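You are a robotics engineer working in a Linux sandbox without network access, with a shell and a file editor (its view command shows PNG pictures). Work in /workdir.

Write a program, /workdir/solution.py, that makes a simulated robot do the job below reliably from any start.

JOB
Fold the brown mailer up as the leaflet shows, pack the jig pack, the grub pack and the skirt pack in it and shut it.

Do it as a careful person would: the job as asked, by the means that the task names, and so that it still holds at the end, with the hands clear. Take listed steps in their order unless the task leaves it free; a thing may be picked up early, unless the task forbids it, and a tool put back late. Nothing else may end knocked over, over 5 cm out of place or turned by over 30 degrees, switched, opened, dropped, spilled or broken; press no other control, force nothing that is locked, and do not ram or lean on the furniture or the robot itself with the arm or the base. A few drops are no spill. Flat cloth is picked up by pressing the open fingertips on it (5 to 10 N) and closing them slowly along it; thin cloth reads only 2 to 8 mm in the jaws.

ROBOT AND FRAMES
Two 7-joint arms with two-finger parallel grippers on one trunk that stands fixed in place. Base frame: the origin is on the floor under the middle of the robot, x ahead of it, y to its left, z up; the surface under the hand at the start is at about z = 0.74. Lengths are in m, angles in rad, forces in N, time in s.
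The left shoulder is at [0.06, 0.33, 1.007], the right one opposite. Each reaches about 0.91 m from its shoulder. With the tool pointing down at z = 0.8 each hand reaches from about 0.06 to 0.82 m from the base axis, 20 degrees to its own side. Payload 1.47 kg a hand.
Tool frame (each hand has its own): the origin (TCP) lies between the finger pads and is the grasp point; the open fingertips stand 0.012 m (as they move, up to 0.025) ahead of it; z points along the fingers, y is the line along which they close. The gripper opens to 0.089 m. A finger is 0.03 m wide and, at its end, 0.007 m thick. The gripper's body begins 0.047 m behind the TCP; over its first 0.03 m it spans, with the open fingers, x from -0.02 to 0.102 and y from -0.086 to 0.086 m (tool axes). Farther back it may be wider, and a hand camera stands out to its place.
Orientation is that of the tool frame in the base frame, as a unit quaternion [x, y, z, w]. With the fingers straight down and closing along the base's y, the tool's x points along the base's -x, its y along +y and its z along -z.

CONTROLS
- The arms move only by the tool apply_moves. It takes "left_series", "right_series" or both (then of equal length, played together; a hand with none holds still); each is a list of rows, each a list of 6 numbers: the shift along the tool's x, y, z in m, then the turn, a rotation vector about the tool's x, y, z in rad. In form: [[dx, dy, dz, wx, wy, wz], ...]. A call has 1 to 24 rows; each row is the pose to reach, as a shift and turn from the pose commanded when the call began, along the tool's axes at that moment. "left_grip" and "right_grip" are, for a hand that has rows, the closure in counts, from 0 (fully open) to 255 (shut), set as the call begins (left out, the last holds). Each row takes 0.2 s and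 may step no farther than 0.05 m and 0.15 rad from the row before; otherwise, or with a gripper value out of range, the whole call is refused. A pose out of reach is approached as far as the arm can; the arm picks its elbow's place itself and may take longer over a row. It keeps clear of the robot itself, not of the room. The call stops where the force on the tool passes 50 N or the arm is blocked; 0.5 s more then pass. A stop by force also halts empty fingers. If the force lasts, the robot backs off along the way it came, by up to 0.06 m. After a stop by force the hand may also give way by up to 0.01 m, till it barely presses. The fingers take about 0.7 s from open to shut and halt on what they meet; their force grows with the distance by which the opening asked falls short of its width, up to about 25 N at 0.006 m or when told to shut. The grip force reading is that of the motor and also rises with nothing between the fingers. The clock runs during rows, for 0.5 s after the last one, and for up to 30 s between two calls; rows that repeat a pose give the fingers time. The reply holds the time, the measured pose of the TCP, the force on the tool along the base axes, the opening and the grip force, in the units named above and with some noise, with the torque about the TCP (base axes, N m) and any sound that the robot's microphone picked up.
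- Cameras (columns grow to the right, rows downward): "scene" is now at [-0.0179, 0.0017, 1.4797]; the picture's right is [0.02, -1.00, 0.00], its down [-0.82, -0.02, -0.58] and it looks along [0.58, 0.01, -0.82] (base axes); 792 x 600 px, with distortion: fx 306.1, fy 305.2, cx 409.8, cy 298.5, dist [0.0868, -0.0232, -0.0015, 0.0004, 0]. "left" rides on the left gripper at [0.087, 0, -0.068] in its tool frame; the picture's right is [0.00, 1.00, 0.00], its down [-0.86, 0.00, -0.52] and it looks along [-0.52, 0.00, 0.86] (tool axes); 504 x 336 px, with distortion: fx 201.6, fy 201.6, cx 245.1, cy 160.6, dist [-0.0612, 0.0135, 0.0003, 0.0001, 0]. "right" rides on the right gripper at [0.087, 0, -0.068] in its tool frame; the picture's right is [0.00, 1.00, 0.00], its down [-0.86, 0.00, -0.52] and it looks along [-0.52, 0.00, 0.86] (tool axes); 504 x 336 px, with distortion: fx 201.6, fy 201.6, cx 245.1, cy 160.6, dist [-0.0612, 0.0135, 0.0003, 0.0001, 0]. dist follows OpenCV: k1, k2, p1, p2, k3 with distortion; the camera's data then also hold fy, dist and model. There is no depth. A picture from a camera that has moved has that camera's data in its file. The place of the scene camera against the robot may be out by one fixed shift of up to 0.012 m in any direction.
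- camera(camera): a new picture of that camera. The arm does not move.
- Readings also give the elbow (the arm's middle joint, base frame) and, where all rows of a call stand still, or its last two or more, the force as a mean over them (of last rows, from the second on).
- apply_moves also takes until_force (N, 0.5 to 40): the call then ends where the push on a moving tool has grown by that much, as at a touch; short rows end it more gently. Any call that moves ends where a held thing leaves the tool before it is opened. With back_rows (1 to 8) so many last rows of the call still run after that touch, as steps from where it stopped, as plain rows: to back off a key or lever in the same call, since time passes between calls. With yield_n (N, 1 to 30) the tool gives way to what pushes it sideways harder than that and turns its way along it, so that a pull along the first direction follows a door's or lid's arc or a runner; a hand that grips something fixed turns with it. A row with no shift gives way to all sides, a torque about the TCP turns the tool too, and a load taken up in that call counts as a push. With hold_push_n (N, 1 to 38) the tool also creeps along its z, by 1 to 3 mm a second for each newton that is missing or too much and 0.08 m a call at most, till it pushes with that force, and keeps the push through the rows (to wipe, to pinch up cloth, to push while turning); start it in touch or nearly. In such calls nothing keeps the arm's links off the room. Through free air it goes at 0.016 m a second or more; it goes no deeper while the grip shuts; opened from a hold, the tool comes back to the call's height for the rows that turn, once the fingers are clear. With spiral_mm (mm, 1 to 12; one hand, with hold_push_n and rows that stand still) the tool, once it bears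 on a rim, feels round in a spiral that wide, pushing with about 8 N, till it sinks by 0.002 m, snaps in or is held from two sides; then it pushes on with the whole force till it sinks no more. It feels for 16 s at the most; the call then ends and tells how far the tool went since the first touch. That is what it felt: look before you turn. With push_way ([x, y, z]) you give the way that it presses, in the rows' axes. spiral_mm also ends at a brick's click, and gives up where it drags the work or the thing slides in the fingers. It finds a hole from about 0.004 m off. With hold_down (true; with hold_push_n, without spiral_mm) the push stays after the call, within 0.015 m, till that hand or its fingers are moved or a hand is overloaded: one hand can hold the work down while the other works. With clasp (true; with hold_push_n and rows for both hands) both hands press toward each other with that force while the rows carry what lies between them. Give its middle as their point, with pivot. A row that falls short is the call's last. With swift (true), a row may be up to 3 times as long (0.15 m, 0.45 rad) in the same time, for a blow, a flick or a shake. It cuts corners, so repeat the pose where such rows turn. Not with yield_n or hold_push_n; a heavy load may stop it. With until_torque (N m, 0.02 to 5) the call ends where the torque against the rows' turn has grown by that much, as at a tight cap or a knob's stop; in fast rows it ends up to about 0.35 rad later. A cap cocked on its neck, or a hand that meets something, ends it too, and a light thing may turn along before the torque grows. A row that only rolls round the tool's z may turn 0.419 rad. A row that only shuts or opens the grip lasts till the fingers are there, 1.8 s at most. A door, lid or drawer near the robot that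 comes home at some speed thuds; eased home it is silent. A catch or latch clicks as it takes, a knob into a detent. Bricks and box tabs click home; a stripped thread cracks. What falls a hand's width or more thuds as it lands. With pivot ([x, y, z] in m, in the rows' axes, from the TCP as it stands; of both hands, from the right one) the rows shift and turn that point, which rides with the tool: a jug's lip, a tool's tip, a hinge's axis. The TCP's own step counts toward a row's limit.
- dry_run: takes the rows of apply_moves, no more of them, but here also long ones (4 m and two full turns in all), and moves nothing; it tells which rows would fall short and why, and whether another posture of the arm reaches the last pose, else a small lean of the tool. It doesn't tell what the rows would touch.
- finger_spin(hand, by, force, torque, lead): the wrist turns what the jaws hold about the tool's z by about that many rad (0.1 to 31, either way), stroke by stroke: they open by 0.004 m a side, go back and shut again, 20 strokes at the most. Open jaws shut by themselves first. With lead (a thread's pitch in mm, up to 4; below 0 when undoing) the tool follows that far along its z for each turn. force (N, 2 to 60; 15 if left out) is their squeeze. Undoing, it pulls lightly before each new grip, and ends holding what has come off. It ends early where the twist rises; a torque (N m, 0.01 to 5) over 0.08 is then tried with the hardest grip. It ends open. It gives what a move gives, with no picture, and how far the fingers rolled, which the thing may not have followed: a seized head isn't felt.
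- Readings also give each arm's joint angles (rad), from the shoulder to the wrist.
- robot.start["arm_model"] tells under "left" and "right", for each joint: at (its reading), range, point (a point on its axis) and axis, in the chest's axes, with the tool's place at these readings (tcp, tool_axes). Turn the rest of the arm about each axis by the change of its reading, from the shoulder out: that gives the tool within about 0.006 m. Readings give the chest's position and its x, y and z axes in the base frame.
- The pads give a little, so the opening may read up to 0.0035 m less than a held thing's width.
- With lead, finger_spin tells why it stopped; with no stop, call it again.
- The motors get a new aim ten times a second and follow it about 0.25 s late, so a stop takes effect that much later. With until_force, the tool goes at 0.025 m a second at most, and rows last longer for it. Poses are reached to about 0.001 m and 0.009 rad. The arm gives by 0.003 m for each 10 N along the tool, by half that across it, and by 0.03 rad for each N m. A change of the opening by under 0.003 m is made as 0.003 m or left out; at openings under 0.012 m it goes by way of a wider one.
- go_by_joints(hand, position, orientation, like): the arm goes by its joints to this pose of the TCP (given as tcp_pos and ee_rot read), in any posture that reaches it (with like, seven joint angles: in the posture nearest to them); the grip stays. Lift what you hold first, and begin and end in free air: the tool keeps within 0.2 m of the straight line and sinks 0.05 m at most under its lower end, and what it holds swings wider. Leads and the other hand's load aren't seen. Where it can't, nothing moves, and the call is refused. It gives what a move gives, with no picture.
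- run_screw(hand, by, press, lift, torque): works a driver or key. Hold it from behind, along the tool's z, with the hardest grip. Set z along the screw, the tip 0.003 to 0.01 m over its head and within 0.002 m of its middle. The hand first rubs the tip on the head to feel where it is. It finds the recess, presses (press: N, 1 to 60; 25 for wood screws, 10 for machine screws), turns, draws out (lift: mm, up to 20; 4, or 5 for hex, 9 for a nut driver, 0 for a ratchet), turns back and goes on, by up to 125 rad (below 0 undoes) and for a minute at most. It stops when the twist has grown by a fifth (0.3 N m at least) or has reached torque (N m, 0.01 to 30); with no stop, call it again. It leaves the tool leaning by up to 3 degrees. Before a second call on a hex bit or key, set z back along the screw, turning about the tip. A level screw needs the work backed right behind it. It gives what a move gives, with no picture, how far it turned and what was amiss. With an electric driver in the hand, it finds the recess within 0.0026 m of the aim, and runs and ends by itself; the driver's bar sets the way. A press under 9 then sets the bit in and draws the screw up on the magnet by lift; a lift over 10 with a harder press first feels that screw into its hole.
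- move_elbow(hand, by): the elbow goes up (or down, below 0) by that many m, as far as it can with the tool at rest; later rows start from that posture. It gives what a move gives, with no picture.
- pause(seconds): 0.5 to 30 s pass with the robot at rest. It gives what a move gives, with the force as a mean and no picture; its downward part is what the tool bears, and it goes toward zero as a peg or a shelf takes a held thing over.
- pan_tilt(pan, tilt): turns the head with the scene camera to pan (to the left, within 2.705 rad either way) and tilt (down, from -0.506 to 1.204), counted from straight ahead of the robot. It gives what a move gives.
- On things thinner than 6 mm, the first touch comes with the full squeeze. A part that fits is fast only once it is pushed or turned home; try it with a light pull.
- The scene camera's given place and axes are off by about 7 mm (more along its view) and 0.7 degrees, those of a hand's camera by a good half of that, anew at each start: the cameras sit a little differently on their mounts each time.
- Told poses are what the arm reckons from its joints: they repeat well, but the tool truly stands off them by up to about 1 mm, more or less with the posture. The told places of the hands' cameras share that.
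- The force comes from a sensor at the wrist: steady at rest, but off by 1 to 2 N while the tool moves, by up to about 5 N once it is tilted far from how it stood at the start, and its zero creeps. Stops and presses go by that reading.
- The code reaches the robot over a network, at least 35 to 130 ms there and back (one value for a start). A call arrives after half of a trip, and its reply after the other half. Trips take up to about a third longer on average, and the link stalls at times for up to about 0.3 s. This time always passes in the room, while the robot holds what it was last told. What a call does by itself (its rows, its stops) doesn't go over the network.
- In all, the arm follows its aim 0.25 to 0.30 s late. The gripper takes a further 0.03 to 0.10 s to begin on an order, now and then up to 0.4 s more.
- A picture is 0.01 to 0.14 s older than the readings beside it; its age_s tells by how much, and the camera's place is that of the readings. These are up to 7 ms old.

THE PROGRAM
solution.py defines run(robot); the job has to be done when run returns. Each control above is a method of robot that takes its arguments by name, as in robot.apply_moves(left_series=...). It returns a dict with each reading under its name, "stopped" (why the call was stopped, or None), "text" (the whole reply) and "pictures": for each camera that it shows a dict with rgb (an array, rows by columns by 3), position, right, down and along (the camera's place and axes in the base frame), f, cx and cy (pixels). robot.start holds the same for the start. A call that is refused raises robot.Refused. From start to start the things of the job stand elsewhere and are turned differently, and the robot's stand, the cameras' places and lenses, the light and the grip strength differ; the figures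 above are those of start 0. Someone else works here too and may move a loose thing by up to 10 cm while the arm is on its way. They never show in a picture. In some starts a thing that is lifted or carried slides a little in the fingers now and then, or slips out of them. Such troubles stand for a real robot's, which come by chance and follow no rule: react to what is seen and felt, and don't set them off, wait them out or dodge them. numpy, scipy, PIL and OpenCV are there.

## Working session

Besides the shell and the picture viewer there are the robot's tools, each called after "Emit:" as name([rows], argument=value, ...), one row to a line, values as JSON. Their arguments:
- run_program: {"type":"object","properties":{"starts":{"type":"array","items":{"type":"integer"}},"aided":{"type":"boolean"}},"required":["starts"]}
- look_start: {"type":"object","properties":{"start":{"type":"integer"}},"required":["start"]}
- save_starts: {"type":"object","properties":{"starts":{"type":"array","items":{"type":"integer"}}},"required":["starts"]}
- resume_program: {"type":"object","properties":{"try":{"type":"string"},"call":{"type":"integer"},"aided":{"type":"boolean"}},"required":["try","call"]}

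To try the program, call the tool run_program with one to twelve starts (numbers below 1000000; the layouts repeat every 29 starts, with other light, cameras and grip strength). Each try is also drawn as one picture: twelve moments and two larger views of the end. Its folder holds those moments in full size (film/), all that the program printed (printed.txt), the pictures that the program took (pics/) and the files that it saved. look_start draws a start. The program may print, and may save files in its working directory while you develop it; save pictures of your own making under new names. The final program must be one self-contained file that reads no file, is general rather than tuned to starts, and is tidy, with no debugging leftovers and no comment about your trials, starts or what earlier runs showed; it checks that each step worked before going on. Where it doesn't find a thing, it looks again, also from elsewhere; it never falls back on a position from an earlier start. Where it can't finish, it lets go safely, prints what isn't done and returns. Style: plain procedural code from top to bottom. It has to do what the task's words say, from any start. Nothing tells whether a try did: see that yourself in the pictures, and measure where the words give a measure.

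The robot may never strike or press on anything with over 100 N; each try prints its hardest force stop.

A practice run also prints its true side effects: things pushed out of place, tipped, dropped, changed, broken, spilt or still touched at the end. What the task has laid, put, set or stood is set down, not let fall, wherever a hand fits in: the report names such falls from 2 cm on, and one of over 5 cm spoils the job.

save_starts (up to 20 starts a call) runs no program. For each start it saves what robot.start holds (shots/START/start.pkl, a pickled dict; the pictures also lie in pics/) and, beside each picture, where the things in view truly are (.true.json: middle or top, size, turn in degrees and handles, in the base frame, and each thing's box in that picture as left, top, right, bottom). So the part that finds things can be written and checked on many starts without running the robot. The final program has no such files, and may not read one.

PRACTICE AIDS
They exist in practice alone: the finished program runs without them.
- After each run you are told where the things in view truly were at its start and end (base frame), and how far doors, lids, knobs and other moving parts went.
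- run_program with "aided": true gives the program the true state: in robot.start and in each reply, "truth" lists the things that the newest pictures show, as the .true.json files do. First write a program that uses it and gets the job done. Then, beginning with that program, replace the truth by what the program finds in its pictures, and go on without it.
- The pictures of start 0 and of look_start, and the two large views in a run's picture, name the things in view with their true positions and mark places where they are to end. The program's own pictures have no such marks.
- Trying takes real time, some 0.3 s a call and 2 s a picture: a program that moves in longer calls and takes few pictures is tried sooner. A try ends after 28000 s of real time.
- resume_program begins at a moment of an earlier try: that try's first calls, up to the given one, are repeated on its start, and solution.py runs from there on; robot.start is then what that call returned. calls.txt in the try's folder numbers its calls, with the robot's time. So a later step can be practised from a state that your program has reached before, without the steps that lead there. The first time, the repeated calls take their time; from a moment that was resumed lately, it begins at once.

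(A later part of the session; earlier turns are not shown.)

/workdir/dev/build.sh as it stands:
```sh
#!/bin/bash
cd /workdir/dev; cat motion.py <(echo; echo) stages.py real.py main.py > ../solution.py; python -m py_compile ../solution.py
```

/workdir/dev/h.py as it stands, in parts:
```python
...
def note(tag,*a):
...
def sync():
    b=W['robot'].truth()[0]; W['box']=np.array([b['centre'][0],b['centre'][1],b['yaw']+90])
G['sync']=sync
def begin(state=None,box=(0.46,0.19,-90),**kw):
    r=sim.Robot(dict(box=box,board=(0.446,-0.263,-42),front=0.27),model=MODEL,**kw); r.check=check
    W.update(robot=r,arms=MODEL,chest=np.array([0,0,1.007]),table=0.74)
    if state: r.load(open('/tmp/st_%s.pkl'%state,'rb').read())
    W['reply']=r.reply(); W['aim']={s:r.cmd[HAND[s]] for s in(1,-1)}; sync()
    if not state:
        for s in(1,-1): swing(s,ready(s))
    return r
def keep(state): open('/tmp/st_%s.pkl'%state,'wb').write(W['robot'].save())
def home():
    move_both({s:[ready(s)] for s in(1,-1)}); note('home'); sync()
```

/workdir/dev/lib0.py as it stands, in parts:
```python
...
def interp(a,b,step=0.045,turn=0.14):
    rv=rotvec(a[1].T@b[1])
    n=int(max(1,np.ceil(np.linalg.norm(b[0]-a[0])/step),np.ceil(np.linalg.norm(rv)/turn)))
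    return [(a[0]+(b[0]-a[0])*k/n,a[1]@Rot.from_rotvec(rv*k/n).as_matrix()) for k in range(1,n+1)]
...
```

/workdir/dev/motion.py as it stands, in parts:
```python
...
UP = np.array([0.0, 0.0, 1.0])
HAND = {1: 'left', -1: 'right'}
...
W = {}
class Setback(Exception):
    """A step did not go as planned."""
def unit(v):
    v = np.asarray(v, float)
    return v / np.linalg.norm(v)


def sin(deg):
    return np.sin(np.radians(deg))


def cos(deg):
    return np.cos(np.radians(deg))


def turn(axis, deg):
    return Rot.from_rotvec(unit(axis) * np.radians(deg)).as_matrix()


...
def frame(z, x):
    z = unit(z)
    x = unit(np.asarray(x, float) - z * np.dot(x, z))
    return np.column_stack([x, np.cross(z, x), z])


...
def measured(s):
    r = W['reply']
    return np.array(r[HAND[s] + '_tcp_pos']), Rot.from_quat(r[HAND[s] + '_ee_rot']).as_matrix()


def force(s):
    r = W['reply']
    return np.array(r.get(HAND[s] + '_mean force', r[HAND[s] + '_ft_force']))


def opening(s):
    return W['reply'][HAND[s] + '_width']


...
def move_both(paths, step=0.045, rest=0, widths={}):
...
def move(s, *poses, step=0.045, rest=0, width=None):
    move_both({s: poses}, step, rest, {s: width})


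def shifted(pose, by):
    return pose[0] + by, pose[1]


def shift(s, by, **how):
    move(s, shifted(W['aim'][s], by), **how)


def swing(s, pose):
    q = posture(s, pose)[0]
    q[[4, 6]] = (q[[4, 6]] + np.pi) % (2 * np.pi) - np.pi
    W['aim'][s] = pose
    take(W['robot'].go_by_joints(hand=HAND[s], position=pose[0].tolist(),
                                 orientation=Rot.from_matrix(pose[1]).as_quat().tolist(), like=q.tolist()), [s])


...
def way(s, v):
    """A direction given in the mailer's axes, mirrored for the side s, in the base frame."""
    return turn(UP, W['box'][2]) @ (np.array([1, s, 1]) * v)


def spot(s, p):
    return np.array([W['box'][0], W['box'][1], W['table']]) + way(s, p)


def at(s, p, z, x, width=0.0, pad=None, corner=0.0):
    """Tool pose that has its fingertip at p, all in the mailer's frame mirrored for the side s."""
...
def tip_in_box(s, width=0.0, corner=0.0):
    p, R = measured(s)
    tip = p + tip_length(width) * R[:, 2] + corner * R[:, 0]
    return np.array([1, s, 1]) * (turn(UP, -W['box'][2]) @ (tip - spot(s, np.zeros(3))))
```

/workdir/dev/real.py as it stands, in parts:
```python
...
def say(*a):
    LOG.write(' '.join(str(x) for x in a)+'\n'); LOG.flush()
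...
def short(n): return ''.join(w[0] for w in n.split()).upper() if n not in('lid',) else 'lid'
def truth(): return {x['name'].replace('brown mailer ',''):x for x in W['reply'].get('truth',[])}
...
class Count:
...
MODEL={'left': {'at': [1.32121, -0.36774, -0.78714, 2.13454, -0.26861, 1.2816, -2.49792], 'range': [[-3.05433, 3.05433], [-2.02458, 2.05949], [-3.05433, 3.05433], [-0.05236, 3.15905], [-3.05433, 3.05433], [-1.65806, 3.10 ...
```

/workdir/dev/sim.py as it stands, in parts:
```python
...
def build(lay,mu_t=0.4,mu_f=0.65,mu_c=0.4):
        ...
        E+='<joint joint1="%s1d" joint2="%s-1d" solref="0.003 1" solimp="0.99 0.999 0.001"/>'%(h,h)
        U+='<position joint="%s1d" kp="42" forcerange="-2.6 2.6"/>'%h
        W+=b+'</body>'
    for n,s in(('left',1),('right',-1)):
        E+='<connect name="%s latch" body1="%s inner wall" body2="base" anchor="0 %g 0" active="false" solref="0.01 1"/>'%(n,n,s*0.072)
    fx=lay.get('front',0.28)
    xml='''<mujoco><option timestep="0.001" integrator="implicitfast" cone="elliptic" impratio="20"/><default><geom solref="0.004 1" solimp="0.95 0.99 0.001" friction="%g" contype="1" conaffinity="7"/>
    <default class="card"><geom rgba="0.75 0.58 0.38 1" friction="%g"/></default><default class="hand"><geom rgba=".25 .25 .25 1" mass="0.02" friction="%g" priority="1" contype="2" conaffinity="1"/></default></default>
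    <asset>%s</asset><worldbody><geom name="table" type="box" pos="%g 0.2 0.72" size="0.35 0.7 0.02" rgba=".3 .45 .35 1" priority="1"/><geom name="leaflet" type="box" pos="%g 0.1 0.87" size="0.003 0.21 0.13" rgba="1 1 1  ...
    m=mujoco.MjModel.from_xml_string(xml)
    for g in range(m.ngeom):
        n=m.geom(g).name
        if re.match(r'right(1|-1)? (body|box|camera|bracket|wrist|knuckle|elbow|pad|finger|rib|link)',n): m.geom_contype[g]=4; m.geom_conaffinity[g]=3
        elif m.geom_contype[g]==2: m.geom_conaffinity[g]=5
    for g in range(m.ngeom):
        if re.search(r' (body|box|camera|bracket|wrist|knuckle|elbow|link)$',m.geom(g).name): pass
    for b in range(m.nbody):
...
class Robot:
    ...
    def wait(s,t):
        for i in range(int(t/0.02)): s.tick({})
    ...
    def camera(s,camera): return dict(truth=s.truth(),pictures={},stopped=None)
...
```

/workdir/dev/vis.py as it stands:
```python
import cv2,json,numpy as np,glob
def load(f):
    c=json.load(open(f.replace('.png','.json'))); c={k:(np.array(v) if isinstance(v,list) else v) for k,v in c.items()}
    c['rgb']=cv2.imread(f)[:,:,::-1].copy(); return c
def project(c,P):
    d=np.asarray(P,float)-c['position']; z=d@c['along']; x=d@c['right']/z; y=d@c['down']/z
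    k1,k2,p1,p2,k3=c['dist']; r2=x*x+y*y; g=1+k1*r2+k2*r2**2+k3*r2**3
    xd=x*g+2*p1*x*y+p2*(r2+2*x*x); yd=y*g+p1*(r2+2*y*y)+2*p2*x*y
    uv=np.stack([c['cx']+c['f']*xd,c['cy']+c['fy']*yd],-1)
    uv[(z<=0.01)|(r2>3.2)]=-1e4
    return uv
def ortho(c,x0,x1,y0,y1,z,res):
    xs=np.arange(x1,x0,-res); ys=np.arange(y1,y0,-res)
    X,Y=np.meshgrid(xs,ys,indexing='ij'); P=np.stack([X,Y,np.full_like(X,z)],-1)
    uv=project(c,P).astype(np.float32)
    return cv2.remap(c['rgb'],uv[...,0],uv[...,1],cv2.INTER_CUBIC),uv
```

```bash
cd /workdir; cp dev/stages.py dev/stages_old.py; cat > dev/stages.py <<'EOF'
DOWN = (0, 0, -1)
FRONT_HINGE = np.array([-0.0665, 0, 0.0015])
BACK_HINGE = np.array([0.0665, 0, 0.0015])


def ready(s):
    return np.array([0.42, 0.15 + 0.27 * s, W['table'] + 0.30]), frame(DOWN, (1, 0.5 * s, 0))


def bear_down(hands, push, zero):
    """Lower these hands until each presses on the table with this force."""
    for _ in range(8):
        missing = {s: push * UP - (force(s) - zero[s]) for s in hands}
        note('hold', *[force(s) - zero[s] for s in hands])
        if all(m[2] < 0.2 * push for m in missing.values()):
            return
        paths = {}
        for s, m in missing.items():
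            inward = unit(np.array([0.06, 0.33 * s, 0]) - W['aim'][s][0] * [1, 1, 0])
            ahead = m[2] * (0.0002 * inward - 0.00065 * UP) - 0.0003 * m * [1, 1, 0]
            paths[s] = [shifted(W['aim'][s], ahead * min(1, 0.007 / np.linalg.norm(ahead)))]
        move_both(paths, step=0.004, rest=2)
    raise Setback('the mailer could not be pressed down')


def touching(s, u, v, z, x):
    """Pose in which the shut fingers just touch the flat card."""
    pose = at(s, (u, v, 0.003), z, x)
    return shifted(pose, UP * (0.015 * abs(pose[1][2, 0]) + 0.006 * abs(pose[1][2, 1])))


def press_on(poses, push):
    move_both({s: [shifted(p, 0.16 * UP)] for s, p in poses.items()}, widths={s: 0 for s in poses})
    move_both({s: [shifted(p, 0.03 * UP), shifted(p, 0.004 * UP)] for s, p in poses.items()}, rest=2)
    zero = {s: force(s) for s in poses}
    move_both({s: [p, shifted(p, -0.0004 * push * UP)] for s, p in poses.items()}, step=0.003, rest=2)
    bear_down(poses, push, zero)


def hold(s, u, v, z, x, push=14.0):
    W['held'] = touching(s, u, v, z, x)
    press_on({s: W['held']}, push)


def let_go(s, rise=0.16):
    pose = W['held']
    move(s, pose, shifted(pose, 0.004 * UP), step=0.01)
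    move(s, shifted(pose, rise * UP))


def slide_to(goal):
    """Slide the flat blank under two fingertips."""
    def fingertip(s):
        return touching(s, 0, 0.15, (0, -0.3, -0.95), (1, 0, 0))

    start = W['box'].copy()
    press_on({s: fingertip(s) for s in (1, -1)}, 4.0)
    sink = {s: W['aim'][s][0] - fingertip(s)[0] for s in (1, -1)}
    paths = {1: [], -1: []}
    for k in np.linspace(0, 1, 9)[1:]:
        W['box'] = start + k * (goal - start)
        for s in paths:
            paths[s].append(shifted(fingertip(s), sink[s]))
    move_both(paths, step=0.008, rest=2)
    note('slid', force(1), force(-1))
    move_both({s: [shifted(fingertip(s), 0.004 * UP), shifted(fingertip(s), 0.16 * UP)] for s in paths})


def overbend(s, push, hinge, zero, corner=0.015, goal=147):
    extra = 0.0
    for _ in range(6):
        p = tip_in_box(s, corner=corner)
        angle = np.degrees(np.arctan2(p[2] - 0.0033, (p[0] - hinge) * np.sign(hinge)))
        felt = np.linalg.norm(force(s) - zero)
        note('overbend', round(angle, 1), force(s) - zero)
        if angle > goal - 2 or felt > 15:
            break
        extra += min(0.005, 0.0012 * (goal - angle))
        move(s, shifted(push(138), -extra * UP), step=0.003, rest=2)
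    wait(4)
    note('held')


def front_wall(s=-1):
    def push(a, r=0.060):
        lean = np.interp(a, [30, 45, 90, 135], [40, 38, 25, 3])
        radial, out = np.array([-cos(a), 0, sin(a)]), np.array([-sin(a), 0, -cos(a)])
        back = np.array([-sin(lean), 0, cos(lean)])
        p = 0.0735 * radial - np.interp(a, [0, 25], [0.022, 0.0735 - r]) * back if a < 90 - lean else r * radial
        return at(s, FRONT_HINGE + p + 0.0015 * out + (0, 0.07, 0), -back + (0, -0.12, 0), (1, 0, 0), corner=0.015)

    hold(-s, 0.04, -0.015, (0, -0.5, -0.87), (0, 1, 0))
    below = shifted(push(0), way(s, (-0.006, 0, 0)))
    before = shifted(below, way(s, (-0.018, 0, 0)))
    move(s, shifted(before, 0.14 * UP), width=0)
    move(s, before, below, step=0.03, rest=2)
    zero = force(s)
    move(s, shifted(push(12), way(s, (-0.002, 0, 0))), push(25), step=0.008, rest=2)
    note('front 25', force(s) - zero)
    move(s, *[push(a) for a in range(34, 139, 8)], rest=2)
    overbend(s, push, -0.0665, zero)
    move(s, *[push(a) for a in range(138, 70, -16)], shifted(push(70), 0.1 * UP))
    note('front wall')
    let_go(-s)


def pinching(s, unfold=0.0, roll=0.0):
    """Pose of the hand that grips the front wall, opened outward by unfold, with the box rolled onto that hand's side."""
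    p, R = at(s, (-0.0665, 0.035, 0.042), (0, -0.6, -0.8), (0, 1, 0))
    for point, axis, angle in ((FRONT_HINGE, (0, -s, 0), unfold), ((0, 0.108, 0), (-s, 0, 0), roll)):
        about, step = spot(s, np.array(point)), turn(way(s, axis), angle)
        p, R = about + step @ (p - about), step @ R
    return p + W.get('sink', 0), R


def grip_front(s, lean=9):
    W['sink'] = np.zeros(3)
    pose = pinching(s, lean)
    move(s, shifted(pose, 0.14 * UP), width=0.05)
    move(s, shifted(pose, 0.05 * UP), pose, rest=2)
    zero = force(s)
    move(s, pose, width=0, rest=3)
    note('gripped', force(s) - zero, opening(s))
    move(s, pinching(s), rest=2)
    bear_down([s], 3.0, {s: zero})
    W['sink'] = W['aim'][s][0] - pinching(s)[0]
    note('upright', W['sink'])


def release_front(s, lean=6):
    pose = shifted(pinching(s, lean), 0.0015 * UP)
    move(s, pose)
    move(s, pose, width=0.05, rest=2)
    shift(s, 0.14 * UP)


def carry_to(s, goal):
    move(s, shifted(pinching(s), 0.004 * UP))
    W['box'] = np.array(goal, float)
    move(s, shifted(pinching(s), 0.004 * UP), pinching(s), step=0.02)
    note('carried', force(s))


def behind(a, r, v, gap):
    return BACK_HINGE + turn((0, -1, 0), a) @ (r, v, -gap)


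def hook(s, a):
    z = unit((np.interp(a, [15, 60, 105], [0.1, 0.0, -0.25]), -0.62, -0.78))
    p = behind(a, 0.230, 0.0925, 0.022) + 0.025 * z
    p[2] = max(p[2], 0.014)
    return at(s, p, z, (0, -1, 0))


def back_wall(s=1):
    def press(a, r=0.06):
        z = (np.interp(a, [105, 135], [-0.5, -0.05]), np.interp(a, [110, 130], [-0.6, -0.2]), -1)
        return at(s, behind(a, r, 0.065, 0.007), z, (0, -1, 0))

    first = shifted(hook(s, 5), way(s, (0, 0.045, 0)))
    move(s, shifted(first, 0.14 * UP), width=0)
    for a in (20, 30, 40, 50):
        move(-s, pinching(-s, a), rest=2)
        note('unfold', a, force(-s), W['reply'][HAND[-s] + '_ft_torque'])
    move(s, first, hook(s, 5), hook(s, 12), rest=2)
    note('under', force(s))
    move(-s, *[pinching(-s, a) for a in (40, 30, 20, 10, 0)])
    note('refolded', force(s), force(-s))
    move(s, *[hook(s, a) for a in range(14, 99, 7)], rest=2)
    note('back up', force(s), force(-s))
    move(s, *[hook(s, a) for a in range(91, 27, -9)])
    note('back released')
    release_front(-s)
    hold(-s, 0.0, 0.22, (0, -0.3, -0.95), (0, 1, 0))
    zero = force(s)
    move(s, *[hook(s, a) for a in range(35, 106, 10)])
    note('back 105')
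    move(s, press(112, 0.19), press(117, 0.14), press(123, 0.09), press(129), press(135), press(138), step=0.02, rest=2)
    overbend(s, press, 0.0665, zero, 0.0)
    move(s, press(135), press(120), press(105), shifted(press(105), way(s, (0.06, 0.02, 0.0))), shifted(press(105), way(s, (0.08, 0.16, 0.05))), step=0.02)
    note('back wall')
    let_go(-s)


def ears(s, peak=162):
    z, x = (0, -0.8, -0.6), (1, 0, 0)

    def finger(end, a, clear=0.0):
        """Fingertip against the outside of the ear at this end, when that is folded in by a."""
        along, normal = np.array([-end * sin(a), cos(a), 0]), np.array([end * cos(a), sin(a), 0])
        corner = (0.069 * end, 0.105, 0.024) + 0.046 * along + (0.0015 + 0.005 * sin(a) + clear) * normal
        return at(s, corner + (0.015 * end * np.clip(cos(a) * 3, -1, 1), 0, 0), z, x)

    out = way(s, (0, 0.06, 0.02))
    move(s, shifted(finger(1, 0, 0.02), out + way(s, (0, 0.03, 0.1))), width=0)
    for end in (1, -1):
        start = finger(end, 0, 0.02)
        move(s, shifted(start, out), start, *[finger(end, a) for a in np.linspace(0, peak, 12)], rest=8)
        note('ear in', force(s))
        move(s, *[finger(end, a) for a in (145, 125, 105, 85, 65)], shifted(finger(end, 65), out + way(s, (0, 0.02, 0))))
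        note('ear')


def side(s):
    def pad(v, h, lean, tilt, width=0.03, finger=1):
        """Tip of the outer (1) or inner (-1) finger at v, h; leaning outward and tilted to the front."""
        x = np.array([cos(tilt), 0, sin(tilt)])
        z = np.array([sin(tilt) * cos(lean), -sin(lean), -cos(tilt) * cos(lean)])
        return at(s, (-0.003, v, h), z, x, width, (0, finger, 0))

    def raising(a):
        lean, tilt = np.interp(a, [30, 90], [42, 8]), np.interp(a, [20, 70], [0, 28])
        v, h = 0.108 + 0.151 * cos(a) + 0.0015 * sin(a), 0.151 * sin(a)
        reach = np.interp(a, [12, 30], [0.022, 0.016])
        return pad(v - reach * sin(lean), max(h - reach * cos(lean), 0.009), lean, tilt, np.interp(a, [30, 90], [0.05, 0.03]))

    def rolling(a):
        return pad(0.1045 - 0.056 * sin(a) + 0.003 * cos(a), 0.077 + 0.056 * cos(a) + 0.007 * sin(a), np.interp(a, [0, 60], [8, 15]), 28)

    first = shifted(raising(8), way(s, (0, 0.065, 0)))
    move(s, shifted(first, 0.12 * UP), width=0.05)
    move(-s, pinching(-s, roll=7), step=0.01)
    note('rolled', force(-s))
    move(s, first, raising(8), raising(14), rest=2)
    note('under', force(s))
    move(-s, pinching(-s), step=0.005, rest=2)
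    note('level', force(s), force(-s))
    move(s, *[raising(a) for a in np.linspace(14, 60, 7)], rest=2)
    note('wall 60', force(s))
    move(s, *[raising(a) for a in np.linspace(66, 90, 4)], rest=2, width=0.03)
    note('wall up', force(s))
    for a in (15, 30, 45, 60, 75, 90):
        move(s, rolling(a), step=0.008, rest=2)
        note('roll', a, force(s))
    move(s, pad(0.06, 0.0835, 0, 28, finger=-1), step=0.012)
    note('slid', force(s))
    move(s, *[pad(0.06, 0.0835, 0, 28, w, -1) for w in (0.047, 0.064)], width=0.064, step=0.006)
    note('opened', force(s))
    for a, w in ((20, 0.064), (40, 0.056), (55, 0.044), (70, 0.03), (82, 0.02), (90, 0.006)):
        r = np.interp(a, [0, 50], [0.041, 0.034])
        move(s, pad(0.101 - r * cos(a) - 0.0015 * sin(a) + max(0, 0.01 - w) / 2, 0.0745 - r * sin(a) + 0.0085 * cos(a), 0, 28, w, -1), width=w, step=0.006, rest=2)
        note('down', a, force(s), opening(s))
    move(s, W['aim'][s], width=0.03, rest=2)
    shift(s, 0.1 * UP + way(s, (-0.04, 0, 0)))
    note('side')
EOF
python - <<'EOF'
import re
s=open('/workdir/dev/sim.py').read()
s=s.replace('<geom name="leaflet"','<geom name="platform" type="box" pos="-0.147 0 0.72" size="0.3 0.6 0.02" rgba=".15 .15 .15 1"/><geom name="leaflet"')
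open('/workdir/dev/sim.py','w').write(s)
s=open('/workdir/dev/h.py').read()
s=s.replace("def begin(state=None,box=(0.46,0.19,-90),**kw):","def begin(state=None,box=(0.46,0.19,-90),front=0.27,**kw):").replace("front=0.27),model","front=front),model")
open('/workdir/dev/h.py','w').write(s)
EOF
cat > /tmp/t.py <<'EOF'
exec(open('/workdir/dev/h.py').read())
r=begin(box=(0.47,0.19,-110),front=0.25)
try:
    slide_to(np.array([0.25+0.105,0.19,0])); sync()
    front_wall(); sync(); keep('front')
    grip_front(-1); carry_to(-1,(0.44,0.19,0)); back_wall(); home(); keep('back')
    grip_front(-1); ears(1); release_front(-1); home(); grip_front(1); ears(-1); keep('ears')
    r.flap=False; side(-1); keep('side')
except Setback as e: note('SETBACK',e)
EOF
time python /tmp/t.py
```

```text
 18.2 slid [2.1 0.2 4.5] [-0.6 -0.1  4.5] (0.376, 0.195, -5.3, 0.0) || L outer wall|L tip 7N, R outer wall|R tip 6N
 33.6 front 25 [-4.5  0.  -2.6] FW=14 BW=4 (0.376, 0.195, -5.2, 3.8) || L outer wall|L tip 2N, R outer wall|R tip 2N, front wall|R tip 4N
 37.4 overbend 135.6 [-3.9  0.3  2.3] FW=135 BW=0 LFE=-2 RFE=-2 (0.376, 0.195, -5.1, 0.0) || front wall|R tip 5N
 38.8 overbend 138.3 [-1.7  0.2  6.6] FW=138 LFE=-4 RFE=-4 || front wall|R tip 6N
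 40.2 overbend 140.8 [-2.   0.2  9.6] FW=140 LFE=-5 RFE=-5 || front wall|R tip 8N
 41.6 overbend 143.1 [-2.3  0.3 13.4] FW=142 LFE=-7 RFE=-7 || front wall|R tip 10N
 43.0 overbend 145.3 [-2.2  0.3 17.3] FW=144 LFE=-9 RFE=-9 || front wall|R tip 12N
 47.0 held  || front wall|R tip 13N
 49.2 front wall FW=80 LFE=-0 RFE=-0 (0.377, 0.194, -4.7, 0.0) || front wall|R tip 13N
 58.0 gripped [ 0.2  -0.22 -0.08] 0.0027 RFE=-2 RBE=2 RLW=1 ROW=2 (0.377, 0.196, -4.5, 1.6) || R camera|R front ear 10N, front wall|R tip 12N, front wall|R link ~5mm IK:right j6~0
 60.6 upright [ 0.0001 -0.0006 -0.0019] FW=90 (0.377, 0.196, -4.6, 1.5) || front wall|R tip 7N, R camera|R front ear 10N, front wall|R link ~5mm
 63.0 carried [-4.9  0.8 11.7] (0.438, 0.192, -0.5, 1.6) || front wall|R tip 10N, R camera|R front ear 9N, front wall|R link ~5mm
 69.8 unfold 20 [-4.4 -0.3 10.4] [-1.   0.1 -0.4] FW=70 (0.438, 0.193, 0.4, 1.4) || front wall|R tip 10N, R camera|R front ear 11N, front wall|R link ~5mm IK:right j6~0
 71.2 unfold 30 [-3.8 -0.8  9.6] [-0.7 -0.1 -0.3] FW=60 (0.439, 0.193, 1.0, 1.4) || front wall|R tip 6N, R camera|R front ear 10N, front wall|R link ~5mm IK:right j5 IK:right j5! IK:right j6~0
 72.6 unfold 40 [-3.3 -0.8  8.6] [-0.6 -0.1 -0.2] FW=50 RBE=0 (0.439, 0.194, 1.4, 1.3) || front wall|R tip 7N, R camera|R front ear 8N, front wall|R link ~5mm IK:right j5!
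 74.0 unfold 50 [-2.8 -0.7  7.4] [-0.6 -0.2 -0.2] FW=41 BW=-1 RLW=0 (0.439, 0.195, 1.7, 1.3) || front wall|R tip 8N, R camera|R front ear 6N, front wall|R link ~5mm IK:right j5!
 76.2 under [0.2 0.4 0.8] (0.439, 0.195, 1.7, 1.1) || front wall|R tip 8N, R camera|R front ear 6N, front wall|R link ~5mm, L tip|tuck flap 2N
 78.8 refolded [ 0.4 -0.5  3. ] [0.7 0.2 9.7] FW=89 BW=-0 RFE=-3 RBE=1 RLW=1 (0.44, 0.195, 1.6, 1.3) || front wall|R tip 15N, R camera|R front ear 11N, L tip|tuck flap 3N, front wall|R link ~5mm IK:right j5 IK:right j5! IK:right j6~0
 82.4 back up [0. 0. 0.] [ 2.  -0.7  9.9] RFE=-1 (0.441, 0.193, 0.3, 1.6) || front wall|R tip 15N, R camera|R front ear 11N, L tip|tuck flap 3N, front wall|R link ~5mm
 84.6 back released  || front wall|R tip 7N, R camera|R front ear 8N, front wall|R link ~5mm
 96.6 back 105 FW=80 RFE=-0 RBE=0 RLW=0 ROW=-0 (0.441, 0.193, 0.3, 0.0) || front wall|R tip 7N, R camera|R front ear 8N, front wall|R link ~5mm
100.0 overbend 132.5 [0. 0. 0.]  || 
101.4 overbend 136.0 [0. 0. 0.]  || 
102.8 overbend 139.9 [0. 0. 0.]  || 
104.2 overbend 144.4 [0. 0. 0.]  || 
105.6 overbend 147.5 [0. 0. 0.]  || 
109.6 held  || 
113.8 back wall  || 
119.8 home  || 
125.4 gripped [ 0.14 -0.23 -0.12] 0.0027 RFE=-2 RBE=2 RLW=1 ROW=2 (0.441, 0.195, 0.5, 1.6) || R camera|R front ear 11N, front wall|R link ~5mm, front wall|R tip 11N
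128.0 upright [ 0.     -0.0006 -0.002 ] FW=90 (0.441, 0.195, 0.4, 1.5) || front wall|R tip 6N, R camera|R front ear 9N, front wall|R link ~5mm
136.4 ear in [0. 0. 0.] (0.441, 0.195, 0.3, 1.6) || front wall|R tip 5N, R camera|R front ear 10N, front wall|R link ~5mm
138.4 ear  || front wall|R tip 5N, R camera|R front ear 10N, front wall|R link ~5mm
144.8 ear in [ 0.8  0.7 -0. ] LFE=163 (0.441, 0.195, 0.4, 1.6) || front wall|R tip 8N, R camera|R front ear 10N, front wall|R link ~5mm, L front ear|L tip 3N
146.8 ear LFE=91 || front wall|R tip 5N, L front ear|L tip 1N, R camera|R front ear 10N, front wall|R link ~5mm
152.6 home FW=80 LFE=90 RFE=-0 RBE=0 RLW=0 ROW=0 (0.441, 0.196, 0.4, 0.0) || front wall|R tip 6N, R camera|R front ear 9N, front wall|R link ~5mm
158.2 gripped [-0.03 -0.02 -0.09] 0.0027  || front wall|L link ~5mm, front wall|L tip 10N
160.8 upright [-0.0006  0.0002 -0.002 ] FW=90 || front wall|L tip 6N, front wall|L link ~5mm
169.2 ear in [0. 0. 0.]  || front wall|L tip 6N, front wall|L link ~5mm
171.2 ear  || front wall|L tip 6N, front wall|L link ~5mm
177.6 ear in [ 0.9 -0.6 -0. ] RFE=162 (0.44, 0.197, 0.4, 0.0) || front wall|L tip 8N, front wall|L link ~5mm, R front ear|R tip 2N
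179.6 ear RFE=90 (0.44, 0.196, 0.4, 0.0) || front wall|L tip 5N, R front ear|R tip 1N, front wall|L link ~5mm
182.0 rolled [-0.1 -0.8  1.1] FW=91 LBE=4 LLW=2 LOW=6 RFE=89 (0.44, 0.197, 0.4, 6.4) || front wall|L tip 5N, front wall|L link ~5mm
184.2 under [-0.01 -0.02 -0.05] LOW=5 (0.44, 0.198, 0.4, 5.5) || front wall|L tip 5N, front wall|L link ~5mm, R inner wall|R tip 0N
185.8 level [ 0.3 -1.1 -0.5] [-0.3  2.   1.8] FW=90 LBE=-0 LLW=-0 LOW=-0 ROW=8 RWT=5 RIW=5 (0.44, 0.197, 0.4, 0.1) || front wall|L tip 5N, R inner wall|R tip 1N, front wall|L link ~5mm
188.2 wall 60 [ 0.5 -0.9 -0.9] FW=91 BW=-2 ROW=51 RWT=6 RIW=6 (0.44, 0.196, 0.3, 1.5) || front wall|L tip 6N, R inner wall|R tip 1N, front wall|L link ~5mm IK:right j6~0
190.0 wall up [ 0.4 -1.1 -0.4] FW=90 BW=-0 RFE=90 ROW=87 RWT=4 RIW=4 (0.44, 0.196, 0.4, 0.4) || front wall|L tip 6N, R inner wall|R tip 1N, front wall|L link ~5mm
191.4 roll 15 [ 0.5 -2.   0.2] ROW=90 RWT=8 RIW=8 (0.44, 0.196, 0.4, 0.2) || front wall|L tip 5N, R inner wall|R tip 2N, front wall|L link ~5mm
192.8 roll 30 [ 0.5 -3.6  0.5] RWT=17 RIW=13 (0.44, 0.197, 0.5, 0.2) || front wall|L tip 6N, R inner wall|R tip 3N, front wall|L link ~5mm
194.2 roll 45 [ 0.2 -3.5  0.9] RWT=31 RIW=15 (0.44, 0.198, 0.5, 0.1) || front wall|L tip 6N, R inner wall|R tip 4N, front wall|L link ~5mm
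195.6 roll 60 [ 0.1 -2.7  1.9] RWT=46 (0.44, 0.198, 0.5, 0.0) || front wall|L tip 6N, R inner wall|R tip 3N, front wall|L link ~5mm
197.0 roll 75 [ 0.  -2.4  2.6] RWT=56 RIW=20 || front wall|L tip 6N, R inner wall|R tip 3N, front wall|L link ~5mm
198.4 roll 90 [ 0.  -1.8  3.3] RWT=59 RIW=33 || front wall|L tip 6N, R inner wall|R tip 4N, front wall|L link ~5mm
199.6 slid [0.5 0.1 2.5] RFE=89 ROW=58 RWT=82 RIW=30 (0.44, 0.197, 0.5, 0.0) || front wall|L tip 6N, R inner wall|R tip 3N, front wall|L link ~5mm
201.0 opened [-0.7 -0.3  2.9] ROW=36 RWT=81 (0.44, 0.197, 0.4, 0.0) || front wall|L tip 6N, R inner wall|R tip 3N, front wall|L link ~5mm
202.6 down 20 [-0.2 -0.   2.7] 0.0641 ROW=27 RWT=96 RIW=28 (0.44, 0.197, 0.5, 0.0) || front wall|L tip 5N, R inner wall|R tip 3N, front wall|L link ~5mm
204.0 down 40 [ 0.3 -0.4  2.6] 0.0563 RFE=93 ROW=21 RWT=108 RIW=27 || front wall|L tip 6N, R inner wall|R tip 16N, front wall|L link ~5mm
205.2 down 55 [ 0.6 -2.   3.4] 0.0444 RFE=107 ROW=18 RWT=116 RIW=26 (0.44, 0.198, 0.6, 0.0) || front wall|L tip 7N, R inner wall|R tip 11N, front wall|L link ~5mm, R front ear|R tip 2N
206.4 down 70 [ 0.6 -2.2  3.7] 0.0305 RFE=101 ROW=14 RWT=124 || front wall|L tip 6N, R inner wall|R tip 8N, R front ear|R tip 1N, front wall|L link ~5mm
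207.6 down 82 [ 0.3 -0.7  3.3] 0.0201 RFE=96 ROW=10 RWT=128 || front wall|L tip 6N, R front ear|R tip 1N, R inner wall|R tip 8N, front wall|L link ~5mm
208.8 down 90 [-0.  -0.9  3.8] 0.0062 RFE=90 ROW=8 RWT=130 RIW=27 (0.44, 0.197, 0.5, 0.0) || front wall|L tip 6N, R front ear|R tip 19N, R inner wall|R tip 9N, front wall|L link ~5mm, R front ear|R link ~6mm
211.2 side ROW=47 RWT=73 RIW=14 (0.44, 0.197, 0.4, 0.0) || front wall|L tip 5N, R front ear|R tip 0N, R inner wall|R tip 4N, front wall|L link ~5mm, R front ear|R link ~8mm
real	0m30.663s
user	0m30.727s
sys	0m0.044s
```

```bash
cd /workdir; cat > /tmp/fr.py <<'EOF'
import sys; sys.path.insert(0,'/workdir/dev')
from vis import *
ims=[]
for n in (1,2,9,11,14,15,19,5):
    c=load('shots/%d/pics/000_scene.png'%n)
    im,uv=ortho(c,0.1,1.0,-0.55,0.75,0.74,0.004)
    t=json.load(open('shots/%d/pics/000_scene.true.json'%n))['things'][0]
    im=im.copy()
    for x in (0.2,0.3,0.4): cv2.line(im,(0,int((1.0-x)/0.004)),(15,int((1.0-x)/0.004)),(255,255,0))
    cv2.circle(im,(int((0.75-t['centre'][1])/0.004),int((1-t['centre'][0])/0.004)),2,(255,0,0),-1)
    cv2.putText(im,str(n),(3,14),0,0.5,(255,255,0)); ims.append(im)
cv2.imwrite('dev/a.png',np.vstack([np.hstack(ims[:4]),np.hstack(ims[4:])])[:,:,::-1])
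EOF
python /tmp/fr.py
```

```text
(no output)
```

View /workdir/dev/a.png

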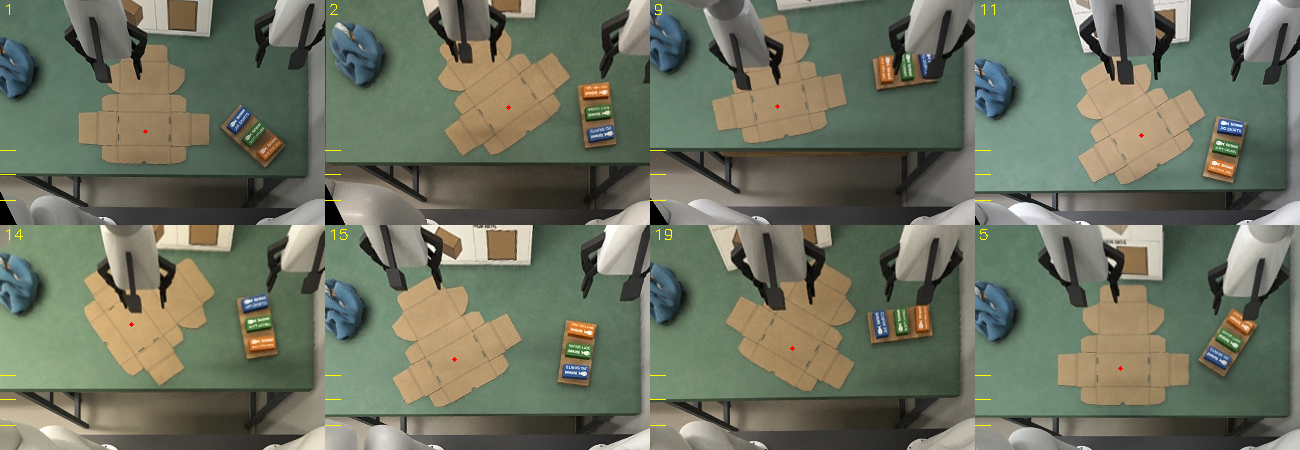

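```bash
cd /workdir; python - <<'EOF'
s=open('/workdir/dev/stages.py').read()
s=s.replace("p, R = at(s, (-0.0665, 0.035, 0.042), (0, -0.6, -0.8), (0, 1, 0))","p, R = at(s, (-0.0665, 0.04, 0.044), (0, -sin(W['slant']), -cos(W['slant'])), (0, 1, 0))")
s=s.replace("def grip_front(s, lean=9):\n    W['sink'] = np.zeros(3)","def grip_front(s, slant, lean=9):\n    W['sink'], W['slant'] = np.zeros(3), slant")
s=s.replace("hold(-s, 0.04, -0.015, (0, -0.5, -0.87), (0, 1, 0))","hold(-s, 0.035, -0.015, (0, -0.5, -0.87), (0, 1, 0), 16)")
s=s.replace("for a in (20, 30, 40, 50):\n        move(-s, pinching(-s, a), rest=2)\n        note('unfold', a, force(-s), W['reply'][HAND[-s] + '_ft_torque'])","for a in (20, 30, 40, 50, 58):\n        move(-s, pinching(-s, a), rest=2)\n        note('unfold', a, force(-s), W['reply'][HAND[-s] + '_ft_torque'])")
i=s.index("def side(s):")
s=s[:i]+'''def pad(s, v, h, lean, tilt, width, finger):
    """Tip of the outer (1) or inner (-1) finger at v, h; leaning outward and tilted to the front."""
    x = np.array([cos(tilt), 0, sin(tilt)])
    z = np.array([sin(tilt) * cos(lean), -sin(lean), -cos(tilt) * cos(lean)])
    return at(s, (-0.003, v, h), z, x, width, (0, finger, 0))


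def side_up(s):
    def raising(a):
        lean, tilt = np.interp(a, [30, 90], [42, 8]), np.interp(a, [20, 70], [0, 28])
        v, h = 0.108 + 0.151 * cos(a) + 0.0015 * sin(a), 0.151 * sin(a)
        reach = np.interp(a, [12, 30], [0.022, 0.016])
        return pad(s, v - reach * sin(lean), max(h - reach * cos(lean), 0.009), lean, tilt, 0.06, 1)

    first = shifted(raising(8), way(s, (0, 0.075, 0)))
    move(s, shifted(first, 0.12 * UP), width=0.06)
    move(-s, pinching(-s, roll=7), step=0.01)
    note('rolled', force(-s))
    move(s, shifted(raising(8), way(s, (0, 0.03, 0.06))), shifted(raising(8), way(s, (0, 0.03, 0))), raising(8), raising(14), rest=2)
    note('under', force(s))
    move(-s, pinching(-s), step=0.005, rest=2)
    note('level', force(s), force(-s))
    move(s, *[raising(a) for a in np.linspace(14, 90, 11)], rest=2)
    note('wall up', force(s))
    move(s, *[raising(a) for a in (80, 70, 60, 50)], shifted(raising(50), way(s, (0, 0.02, 0.04))))
    note('wall free', force(s))


def side_roll(s):
    def inner(v, h, lean, width=0.07):
        return pad(s, v, h, lean, 28, width, -1)

    def raising(a):
        return inner(0.108 + 0.135 * cos(a) + 0.012 * sin(a), 0.135 * sin(a) - 0.012 * cos(a), np.interp(a, [40, 90], [45, 10]))

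    def rolling(a):
        return inner(0.1045 - 0.052 * sin(a) + 0.009 * cos(a), 0.077 + 0.052 * cos(a) + 0.005 * sin(a), np.interp(a, [0, 70], [10, 18]))

    move(s, shifted(raising(38), way(s, (0, 0.035, 0.06))), width=0.07)
    move(s, shifted(raising(38), way(s, (0, 0.035, 0))), *[raising(a) for a in np.linspace(38, 90, 7)], rest=2)
    note('wall up', force(s))
    for a in (15, 30, 45, 60, 75, 85):
        move(s, rolling(a), step=0.008, rest=2)
        note('roll', a, force(s))
    for a, lean in ((0, 18), (20, 12), (40, 4), (55, 0), (70, 0), (82, 0), (90, 0)):
        r = np.interp(a, [0, 50], [0.048, 0.034])
        v, h = 0.101 - r * cos(a) - 0.0015 * sin(a), 0.0745 - r * sin(a) + 0.006 * cos(a)
        w = (0.1105 - v) / cos(lean) - 0.004 * (a == 90)
        move(s, inner(v + 0.002 * (a == 90), h, lean, w), width=w, step=0.006, rest=2)
        note('down', a, force(s), opening(s))
    move(s, W['aim'][s], width=0.03, rest=2)
    shift(s, 0.1 * UP + way(s, (-0.04, 0, 0)))
    note('side')
'''
open('/workdir/dev/stages.py','w').write(s)
EOF
cat >> dev/real.py <<'EOF'
def front_guess():
    c=W['robot'].camera(camera='scene')['pictures']['scene']
    xs=np.arange(0.17,0.5,0.002); best=[]
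    for y in np.arange(-0.35,0.6,0.05):
        d=np.c_[xs,0*xs+y,0*xs+0.74]-c['position']; z=d@c['along']; a,b=d@c['right']/z,d@c['down']/z; r2=a*a+b*b; g=1+c['dist'][0]*r2+c['dist'][1]*r2*r2
        px=c['rgb'][(c['cy']+c['fy']*b*g).astype(int),(c['cx']+c['f']*a*g).astype(int)].astype(float)
        k=(px[:,1]>1.15*px[:,0])&(px[:,1]>50); best.append(xs[np.argmax(k)])
    wait(0.5); say('front',np.median(best)); return 0.24+0.05*round((np.median(best)-0.24)/0.05)
EOF
cat > dev/main.py <<'EOF'
def main(robot):
    W.update(robot=Count(robot),arms=robot.start.get('arm_model') or MODEL,chest=np.array([0,0,1.007]),table=0.74,reply=robot.start)
    W['aim']={s:measured(s) for s in(1,-1)}
    for s in(1,-1): swing(s,(np.array([0.40,0.15+0.4*s,1.1]),ready(s)[1]))
    front=front_guess(); say([short(n) for n in truth()]); sync(); note('begin')
    for k in range(3):
        goal=np.array([front+0.105,0.19,0])
        if np.all(np.abs(W['box']-goal)<[0.008,0.02,3]): break
        slide_to(goal); sync()
    front_wall(); sync()
    grip_front(-1,18); carry_to(-1,(np.clip(0.46,front+0.11,front+0.19),0.19,0)); back_wall(); home()
    grip_front(-1,18); ears(1); release_front(-1); home(); grip_front(1,35); ears(-1)
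    side_up(-1); side_roll(-1)
EOF
dev/build.sh
cat > /tmp/t.py <<'EOF'
exec(open('/workdir/dev/h.py').read())
r=begin('front',front=0.25)
try:
    grip_front(-1,18); carry_to(-1,(0.44,0.19,0)); back_wall(); home(); keep('back')
    grip_front(-1,18); ears(1); release_front(-1); home(); grip_front(1,35); ears(-1); keep('ears')
    r.flap=False; side_up(-1); keep('sideup'); side_roll(-1); keep('side')
except Setback as e: note('SETBACK',e)
EOF
time python /tmp/t.py | sed 's/, front wall|. link ~5mm//; s/front wall|. tip [0-9]*N//'
```

```text
 57.8 gripped [-0.05  0.02 -0.17] 0.0027 FW=81 (0.377, 0.194, -4.7, 0.0) || , front wall|R link ~7mm IK:right j7
 60.4 upright [-0.0003 -0.0005 -0.002 ] FW=90 || , front wall|R link ~7mm
 62.8 carried [-1.6  0.2  3.2] (0.439, 0.19, 0.0, 0.0) || , front wall|R link ~7mm
 69.6 unfold 20 [-0.7  0.1  2.7] [-0.005  0.007  0.001] FW=70 || , front wall|R link ~6mm IK:right j6~0 IK:right j7!
 71.0 unfold 30 [-0.5  0.1  2.6] [-0.004 -0.014 -0.   ] FW=60 (0.439, 0.19, 0.0, 0.1) || , front wall|R link ~6mm IK:right j7!
 72.4 unfold 40 [-0.3  0.   2.6] [-0.002 -0.032 -0.002] FW=50 (0.439, 0.19, 0.0, 0.4) || , front wall|R link ~6mm IK:right j7!
 73.8 unfold 50 [-0.1  0.   2.7] [ 0.    -0.047 -0.003] FW=41 BW=-1 (0.439, 0.19, 0.0, 1.0) || , front wall|R link ~6mm IK:right j7!
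 75.0 unfold 58 [0.1 0.  2.8] [ 0.004 -0.056 -0.004] FW=34 (0.439, 0.19, 0.0, 1.6) || , front wall|R link ~6mm IK:right j7!
 77.2 under [0. 0. 0.]  || , front wall|R link ~6mm
 80.0 refolded [0. 0. 0.] [-0.9  0.   2.1] FW=90 BW=-0 (0.439, 0.19, 0.0, 0.0) || , front wall|R link ~6mm IK:right j6~0 IK:right j7!
 83.6 back up [0. 0. 0.] [-0.8  0.   1.9]  || , front wall|R link ~6mm
 85.8 back released  || , front wall|R link ~6mm
 97.8 back 105 FW=80 (0.44, 0.189, 0.0, 0.0) || , front wall|R link ~6mm
101.2 overbend 132.5 [0. 0. 0.]  || 
102.6 overbend 136.0 [0. 0. 0.]  || 
104.0 overbend 139.9 [0. 0. 0.]  || 
105.4 overbend 144.4 [0. 0. 0.]  || 
106.8 overbend 147.5 [0. 0. 0.]  || 
110.8 held  || 
115.0 back wall  || 
121.0 home  || 
126.6 gripped [-0.01  0.   -0.19] 0.0027  || , front wall|R link ~7mm
129.2 upright [-0.0004 -0.0005 -0.002 ] FW=90 || , front wall|R link ~7mm
137.6 ear in [0. 0. 0.]  || , front wall|R link ~6mm
139.6 ear  || , front wall|R link ~6mm
146.0 ear in [ 0.9  0.6 -0. ] LFE=162 (0.439, 0.188, 0.0, 0.0) || , front wall|R link ~6mm, L front ear|L tip 3N
148.0 ear LFE=90 (0.439, 0.189, 0.0, 0.0) || , L front ear|L tip 1N, front wall|R link ~6mm
153.8 home FW=80 LFE=89 || , front wall|R link ~6mm
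159.4 gripped [-0.04 -0.01 -0.1 ] 0.0027  || 
162.0 upright [-0.0006  0.0002 -0.002 ] FW=90 || 
170.4 ear in [0. 0. 0.]  || 
172.4 ear  || 
178.8 ear in [ 0.9 -0.6 -0. ] RFE=162 (0.439, 0.19, 0.0, 0.0) || , R front ear|R tip 3N
180.8 ear RFE=90 (0.438, 0.189, 0.0, 0.0) || , R front ear|R tip 1N
183.2 rolled [-0.1 -0.8  1.1] FW=91 LBE=4 LLW=2 LOW=6 RFE=89 (0.439, 0.191, 0.0, 6.4) || 
185.4 under [-0.01 -0.02 -0.06] LOW=5 (0.439, 0.191, 0.0, 5.5) || , R inner wall|R tip 0N
187.0 level [ 0.3 -1.2 -0.5] [-0.3  2.   1.6] FW=90 LBE=-0 LLW=-0 LOW=-0 ROW=8 RWT=5 RIW=5 (0.439, 0.19, 0.0, 0.1) || , R inner wall|R tip 1N
190.2 wall up [ 0.5 -1.1 -0.4] RFE=90 ROW=87 (0.438, 0.189, -0.1, 0.4) || , R inner wall|R tip 1N IK:right j6~0
191.8 wall free [0. 0. 0.] RFE=89 ROW=42 RWT=-0 RIW=-0 (0.439, 0.189, 0.0, 0.0) || , R inner wall|R tip 1N IK:right j6~0
195.8 wall up [-0.1 -0.9 -0.2] RFE=90 ROW=86 RWT=5 RIW=5 (0.439, 0.189, 0.0, 0.1) || , R inner wall|R rib 1N IK:right j6~0
197.4 roll 15 [ 0.  -1.6  1.3] ROW=90 RWT=9 RIW=9 (0.439, 0.189, 0.0, 0.0) || , R inner wall|R rib 2N
198.8 roll 30 [ 0.2 -3.4  1. ] RWT=17 RIW=14 (0.439, 0.191, 0.1, 0.0) || , R inner wall|R rib 3N, R inner wall|R tip 4N
200.2 roll 45 [ 0.2 -3.4  1.2] RWT=32 || , R inner wall|R tip 4N
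201.6 roll 60 [ 0.1 -3.   1.9] RWT=47 || , R inner wall|R tip 3N
203.0 roll 75 [ 0.  -2.6  3. ] RWT=56 RIW=20 || , R inner wall|R tip 4N
204.4 roll 85 [ 0.  -1.8  3.2] RWT=58 RIW=30 || , R inner wall|R tip 4N
205.6 down 0 [ 0.5 -1.2  3.2] 0.0604 ROW=89 RWT=65 (0.439, 0.19, 0.1, 0.0) || , R inner wall|R tip 4N
207.0 down 20 [ 0.7 -0.2  3.7] 0.0512 RIW=50 (0.439, 0.191, 0.2, 0.0) || , R inner wall|R tip 4N, R outer wall|R tip 7N
208.4 down 40 [0.6 0.  3.5] 0.0392 ROW=87 RWT=74 RIW=60 (0.439, 0.191, 0.1, 0.0) || , R inner wall|R tip 6N, R outer wall|R tip 9N
209.6 down 55 [0.7 0.1 3.9] 0.0307 RWT=73 RIW=76 (0.438, 0.191, 0.1, 0.0) || , R outer wall|R tip 13N, R inner wall|R tip 4N
211.0 down 70 [0.1 0.8 2.8] 0.0232 ROW=88 RWT=68 RIW=94 (0.439, 0.19, 0.0, 0.0) || , R outer wall|R tip 6N, R inner wall|R tip 4N, R link|R outer wall ~6mm, R link|R wall top ~7mm
212.2 down 82 [0.  1.5 1.9] 0.016 RWT=63 RIW=108 || , R outer wall|R tip 4N, R inner wall|R tip 3N, R link|R outer wall ~6mm, R link|R wall top ~7mm
213.4 down 90 [0.  1.4 3.6] 0.0088 ROW=90 RWT=59 RIW=122 || , R outer wall|R tip 12N, R inner wall|R tip 10N, R link|R outer wall ~5mm, R link|R wall top ~6mm, R inner wall|R link ~6mm
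215.8 side ROW=47 RWT=38 RIW=66 (0.438, 0.19, -0.1, 0.0) || , R inner wall|R tip 4N, R outer wall|R tip 2N, R tip|R wall top 2N
real	0m27.236s
user	0m27.312s
sys	0m0.057s
```

```bash
cd /workdir; python - <<'EOF'
s=open('/workdir/dev/stages.py').read()
s=s.replace("p, R = at(s, (-0.0665, 0.04, 0.044), (0, -sin(W['slant']), -cos(W['slant'])), (0, 1, 0))","p, R = at(s, (-0.0665, 0.04, 0.044), (0, -sin(38), -cos(38)), (0, -1, 0))")
s=s.replace("def grip_front(s, slant, lean=9):\n    W['sink'], W['slant'] = np.zeros(3), slant","def grip_front(s, lean=9):\n    W['sink'] = np.zeros(3)")
open('/workdir/dev/stages.py','w').write(s)
EOF
cat > dev/main.py <<'EOF'
def zs(): return {short(n):round(x['centre'][2]-0.7415,3) for n,x in truth().items() if 'now' in x}
def main(robot):
    W.update(robot=Count(robot),arms=robot.start.get('arm_model') or MODEL,chest=np.array([0,0,1.007]),table=0.74,reply=robot.start)
    W['aim']={s:measured(s) for s in(1,-1)}
    for s in(1,-1): swing(s,(np.array([0.40,0.15+0.4*s,1.1]),ready(s)[1]))
    front=front_guess(); sync(); note('begin')
    for k in range(3):
        goal=np.array([front+0.105,0.19,0])
        if np.all(np.abs(W['box']-goal)<[0.008,0.02,3]): break
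        slide_to(goal); sync()
    front_wall(); sync()
    grip_front(-1); carry_to(-1,(np.clip(0.46,front+0.11,front+0.19),0.19,0))
    move(1,shifted(hook(1,5),way(1,(0,0.045,0.1))))
    for a,b in ((0,0),(20,0),(35,0),(50,0),(25,0),(0,0),(0,10),(25,10),(0,0)):
        move(-1,pinching(-1,a,b),rest=2,step=0.02); note('unfold',a,b,force(-1),W['reply']['right_ft_torque'],zs(),W['reply']['right_joint angles'])
EOF
dev/build.sh
```

```text
(no output)
```

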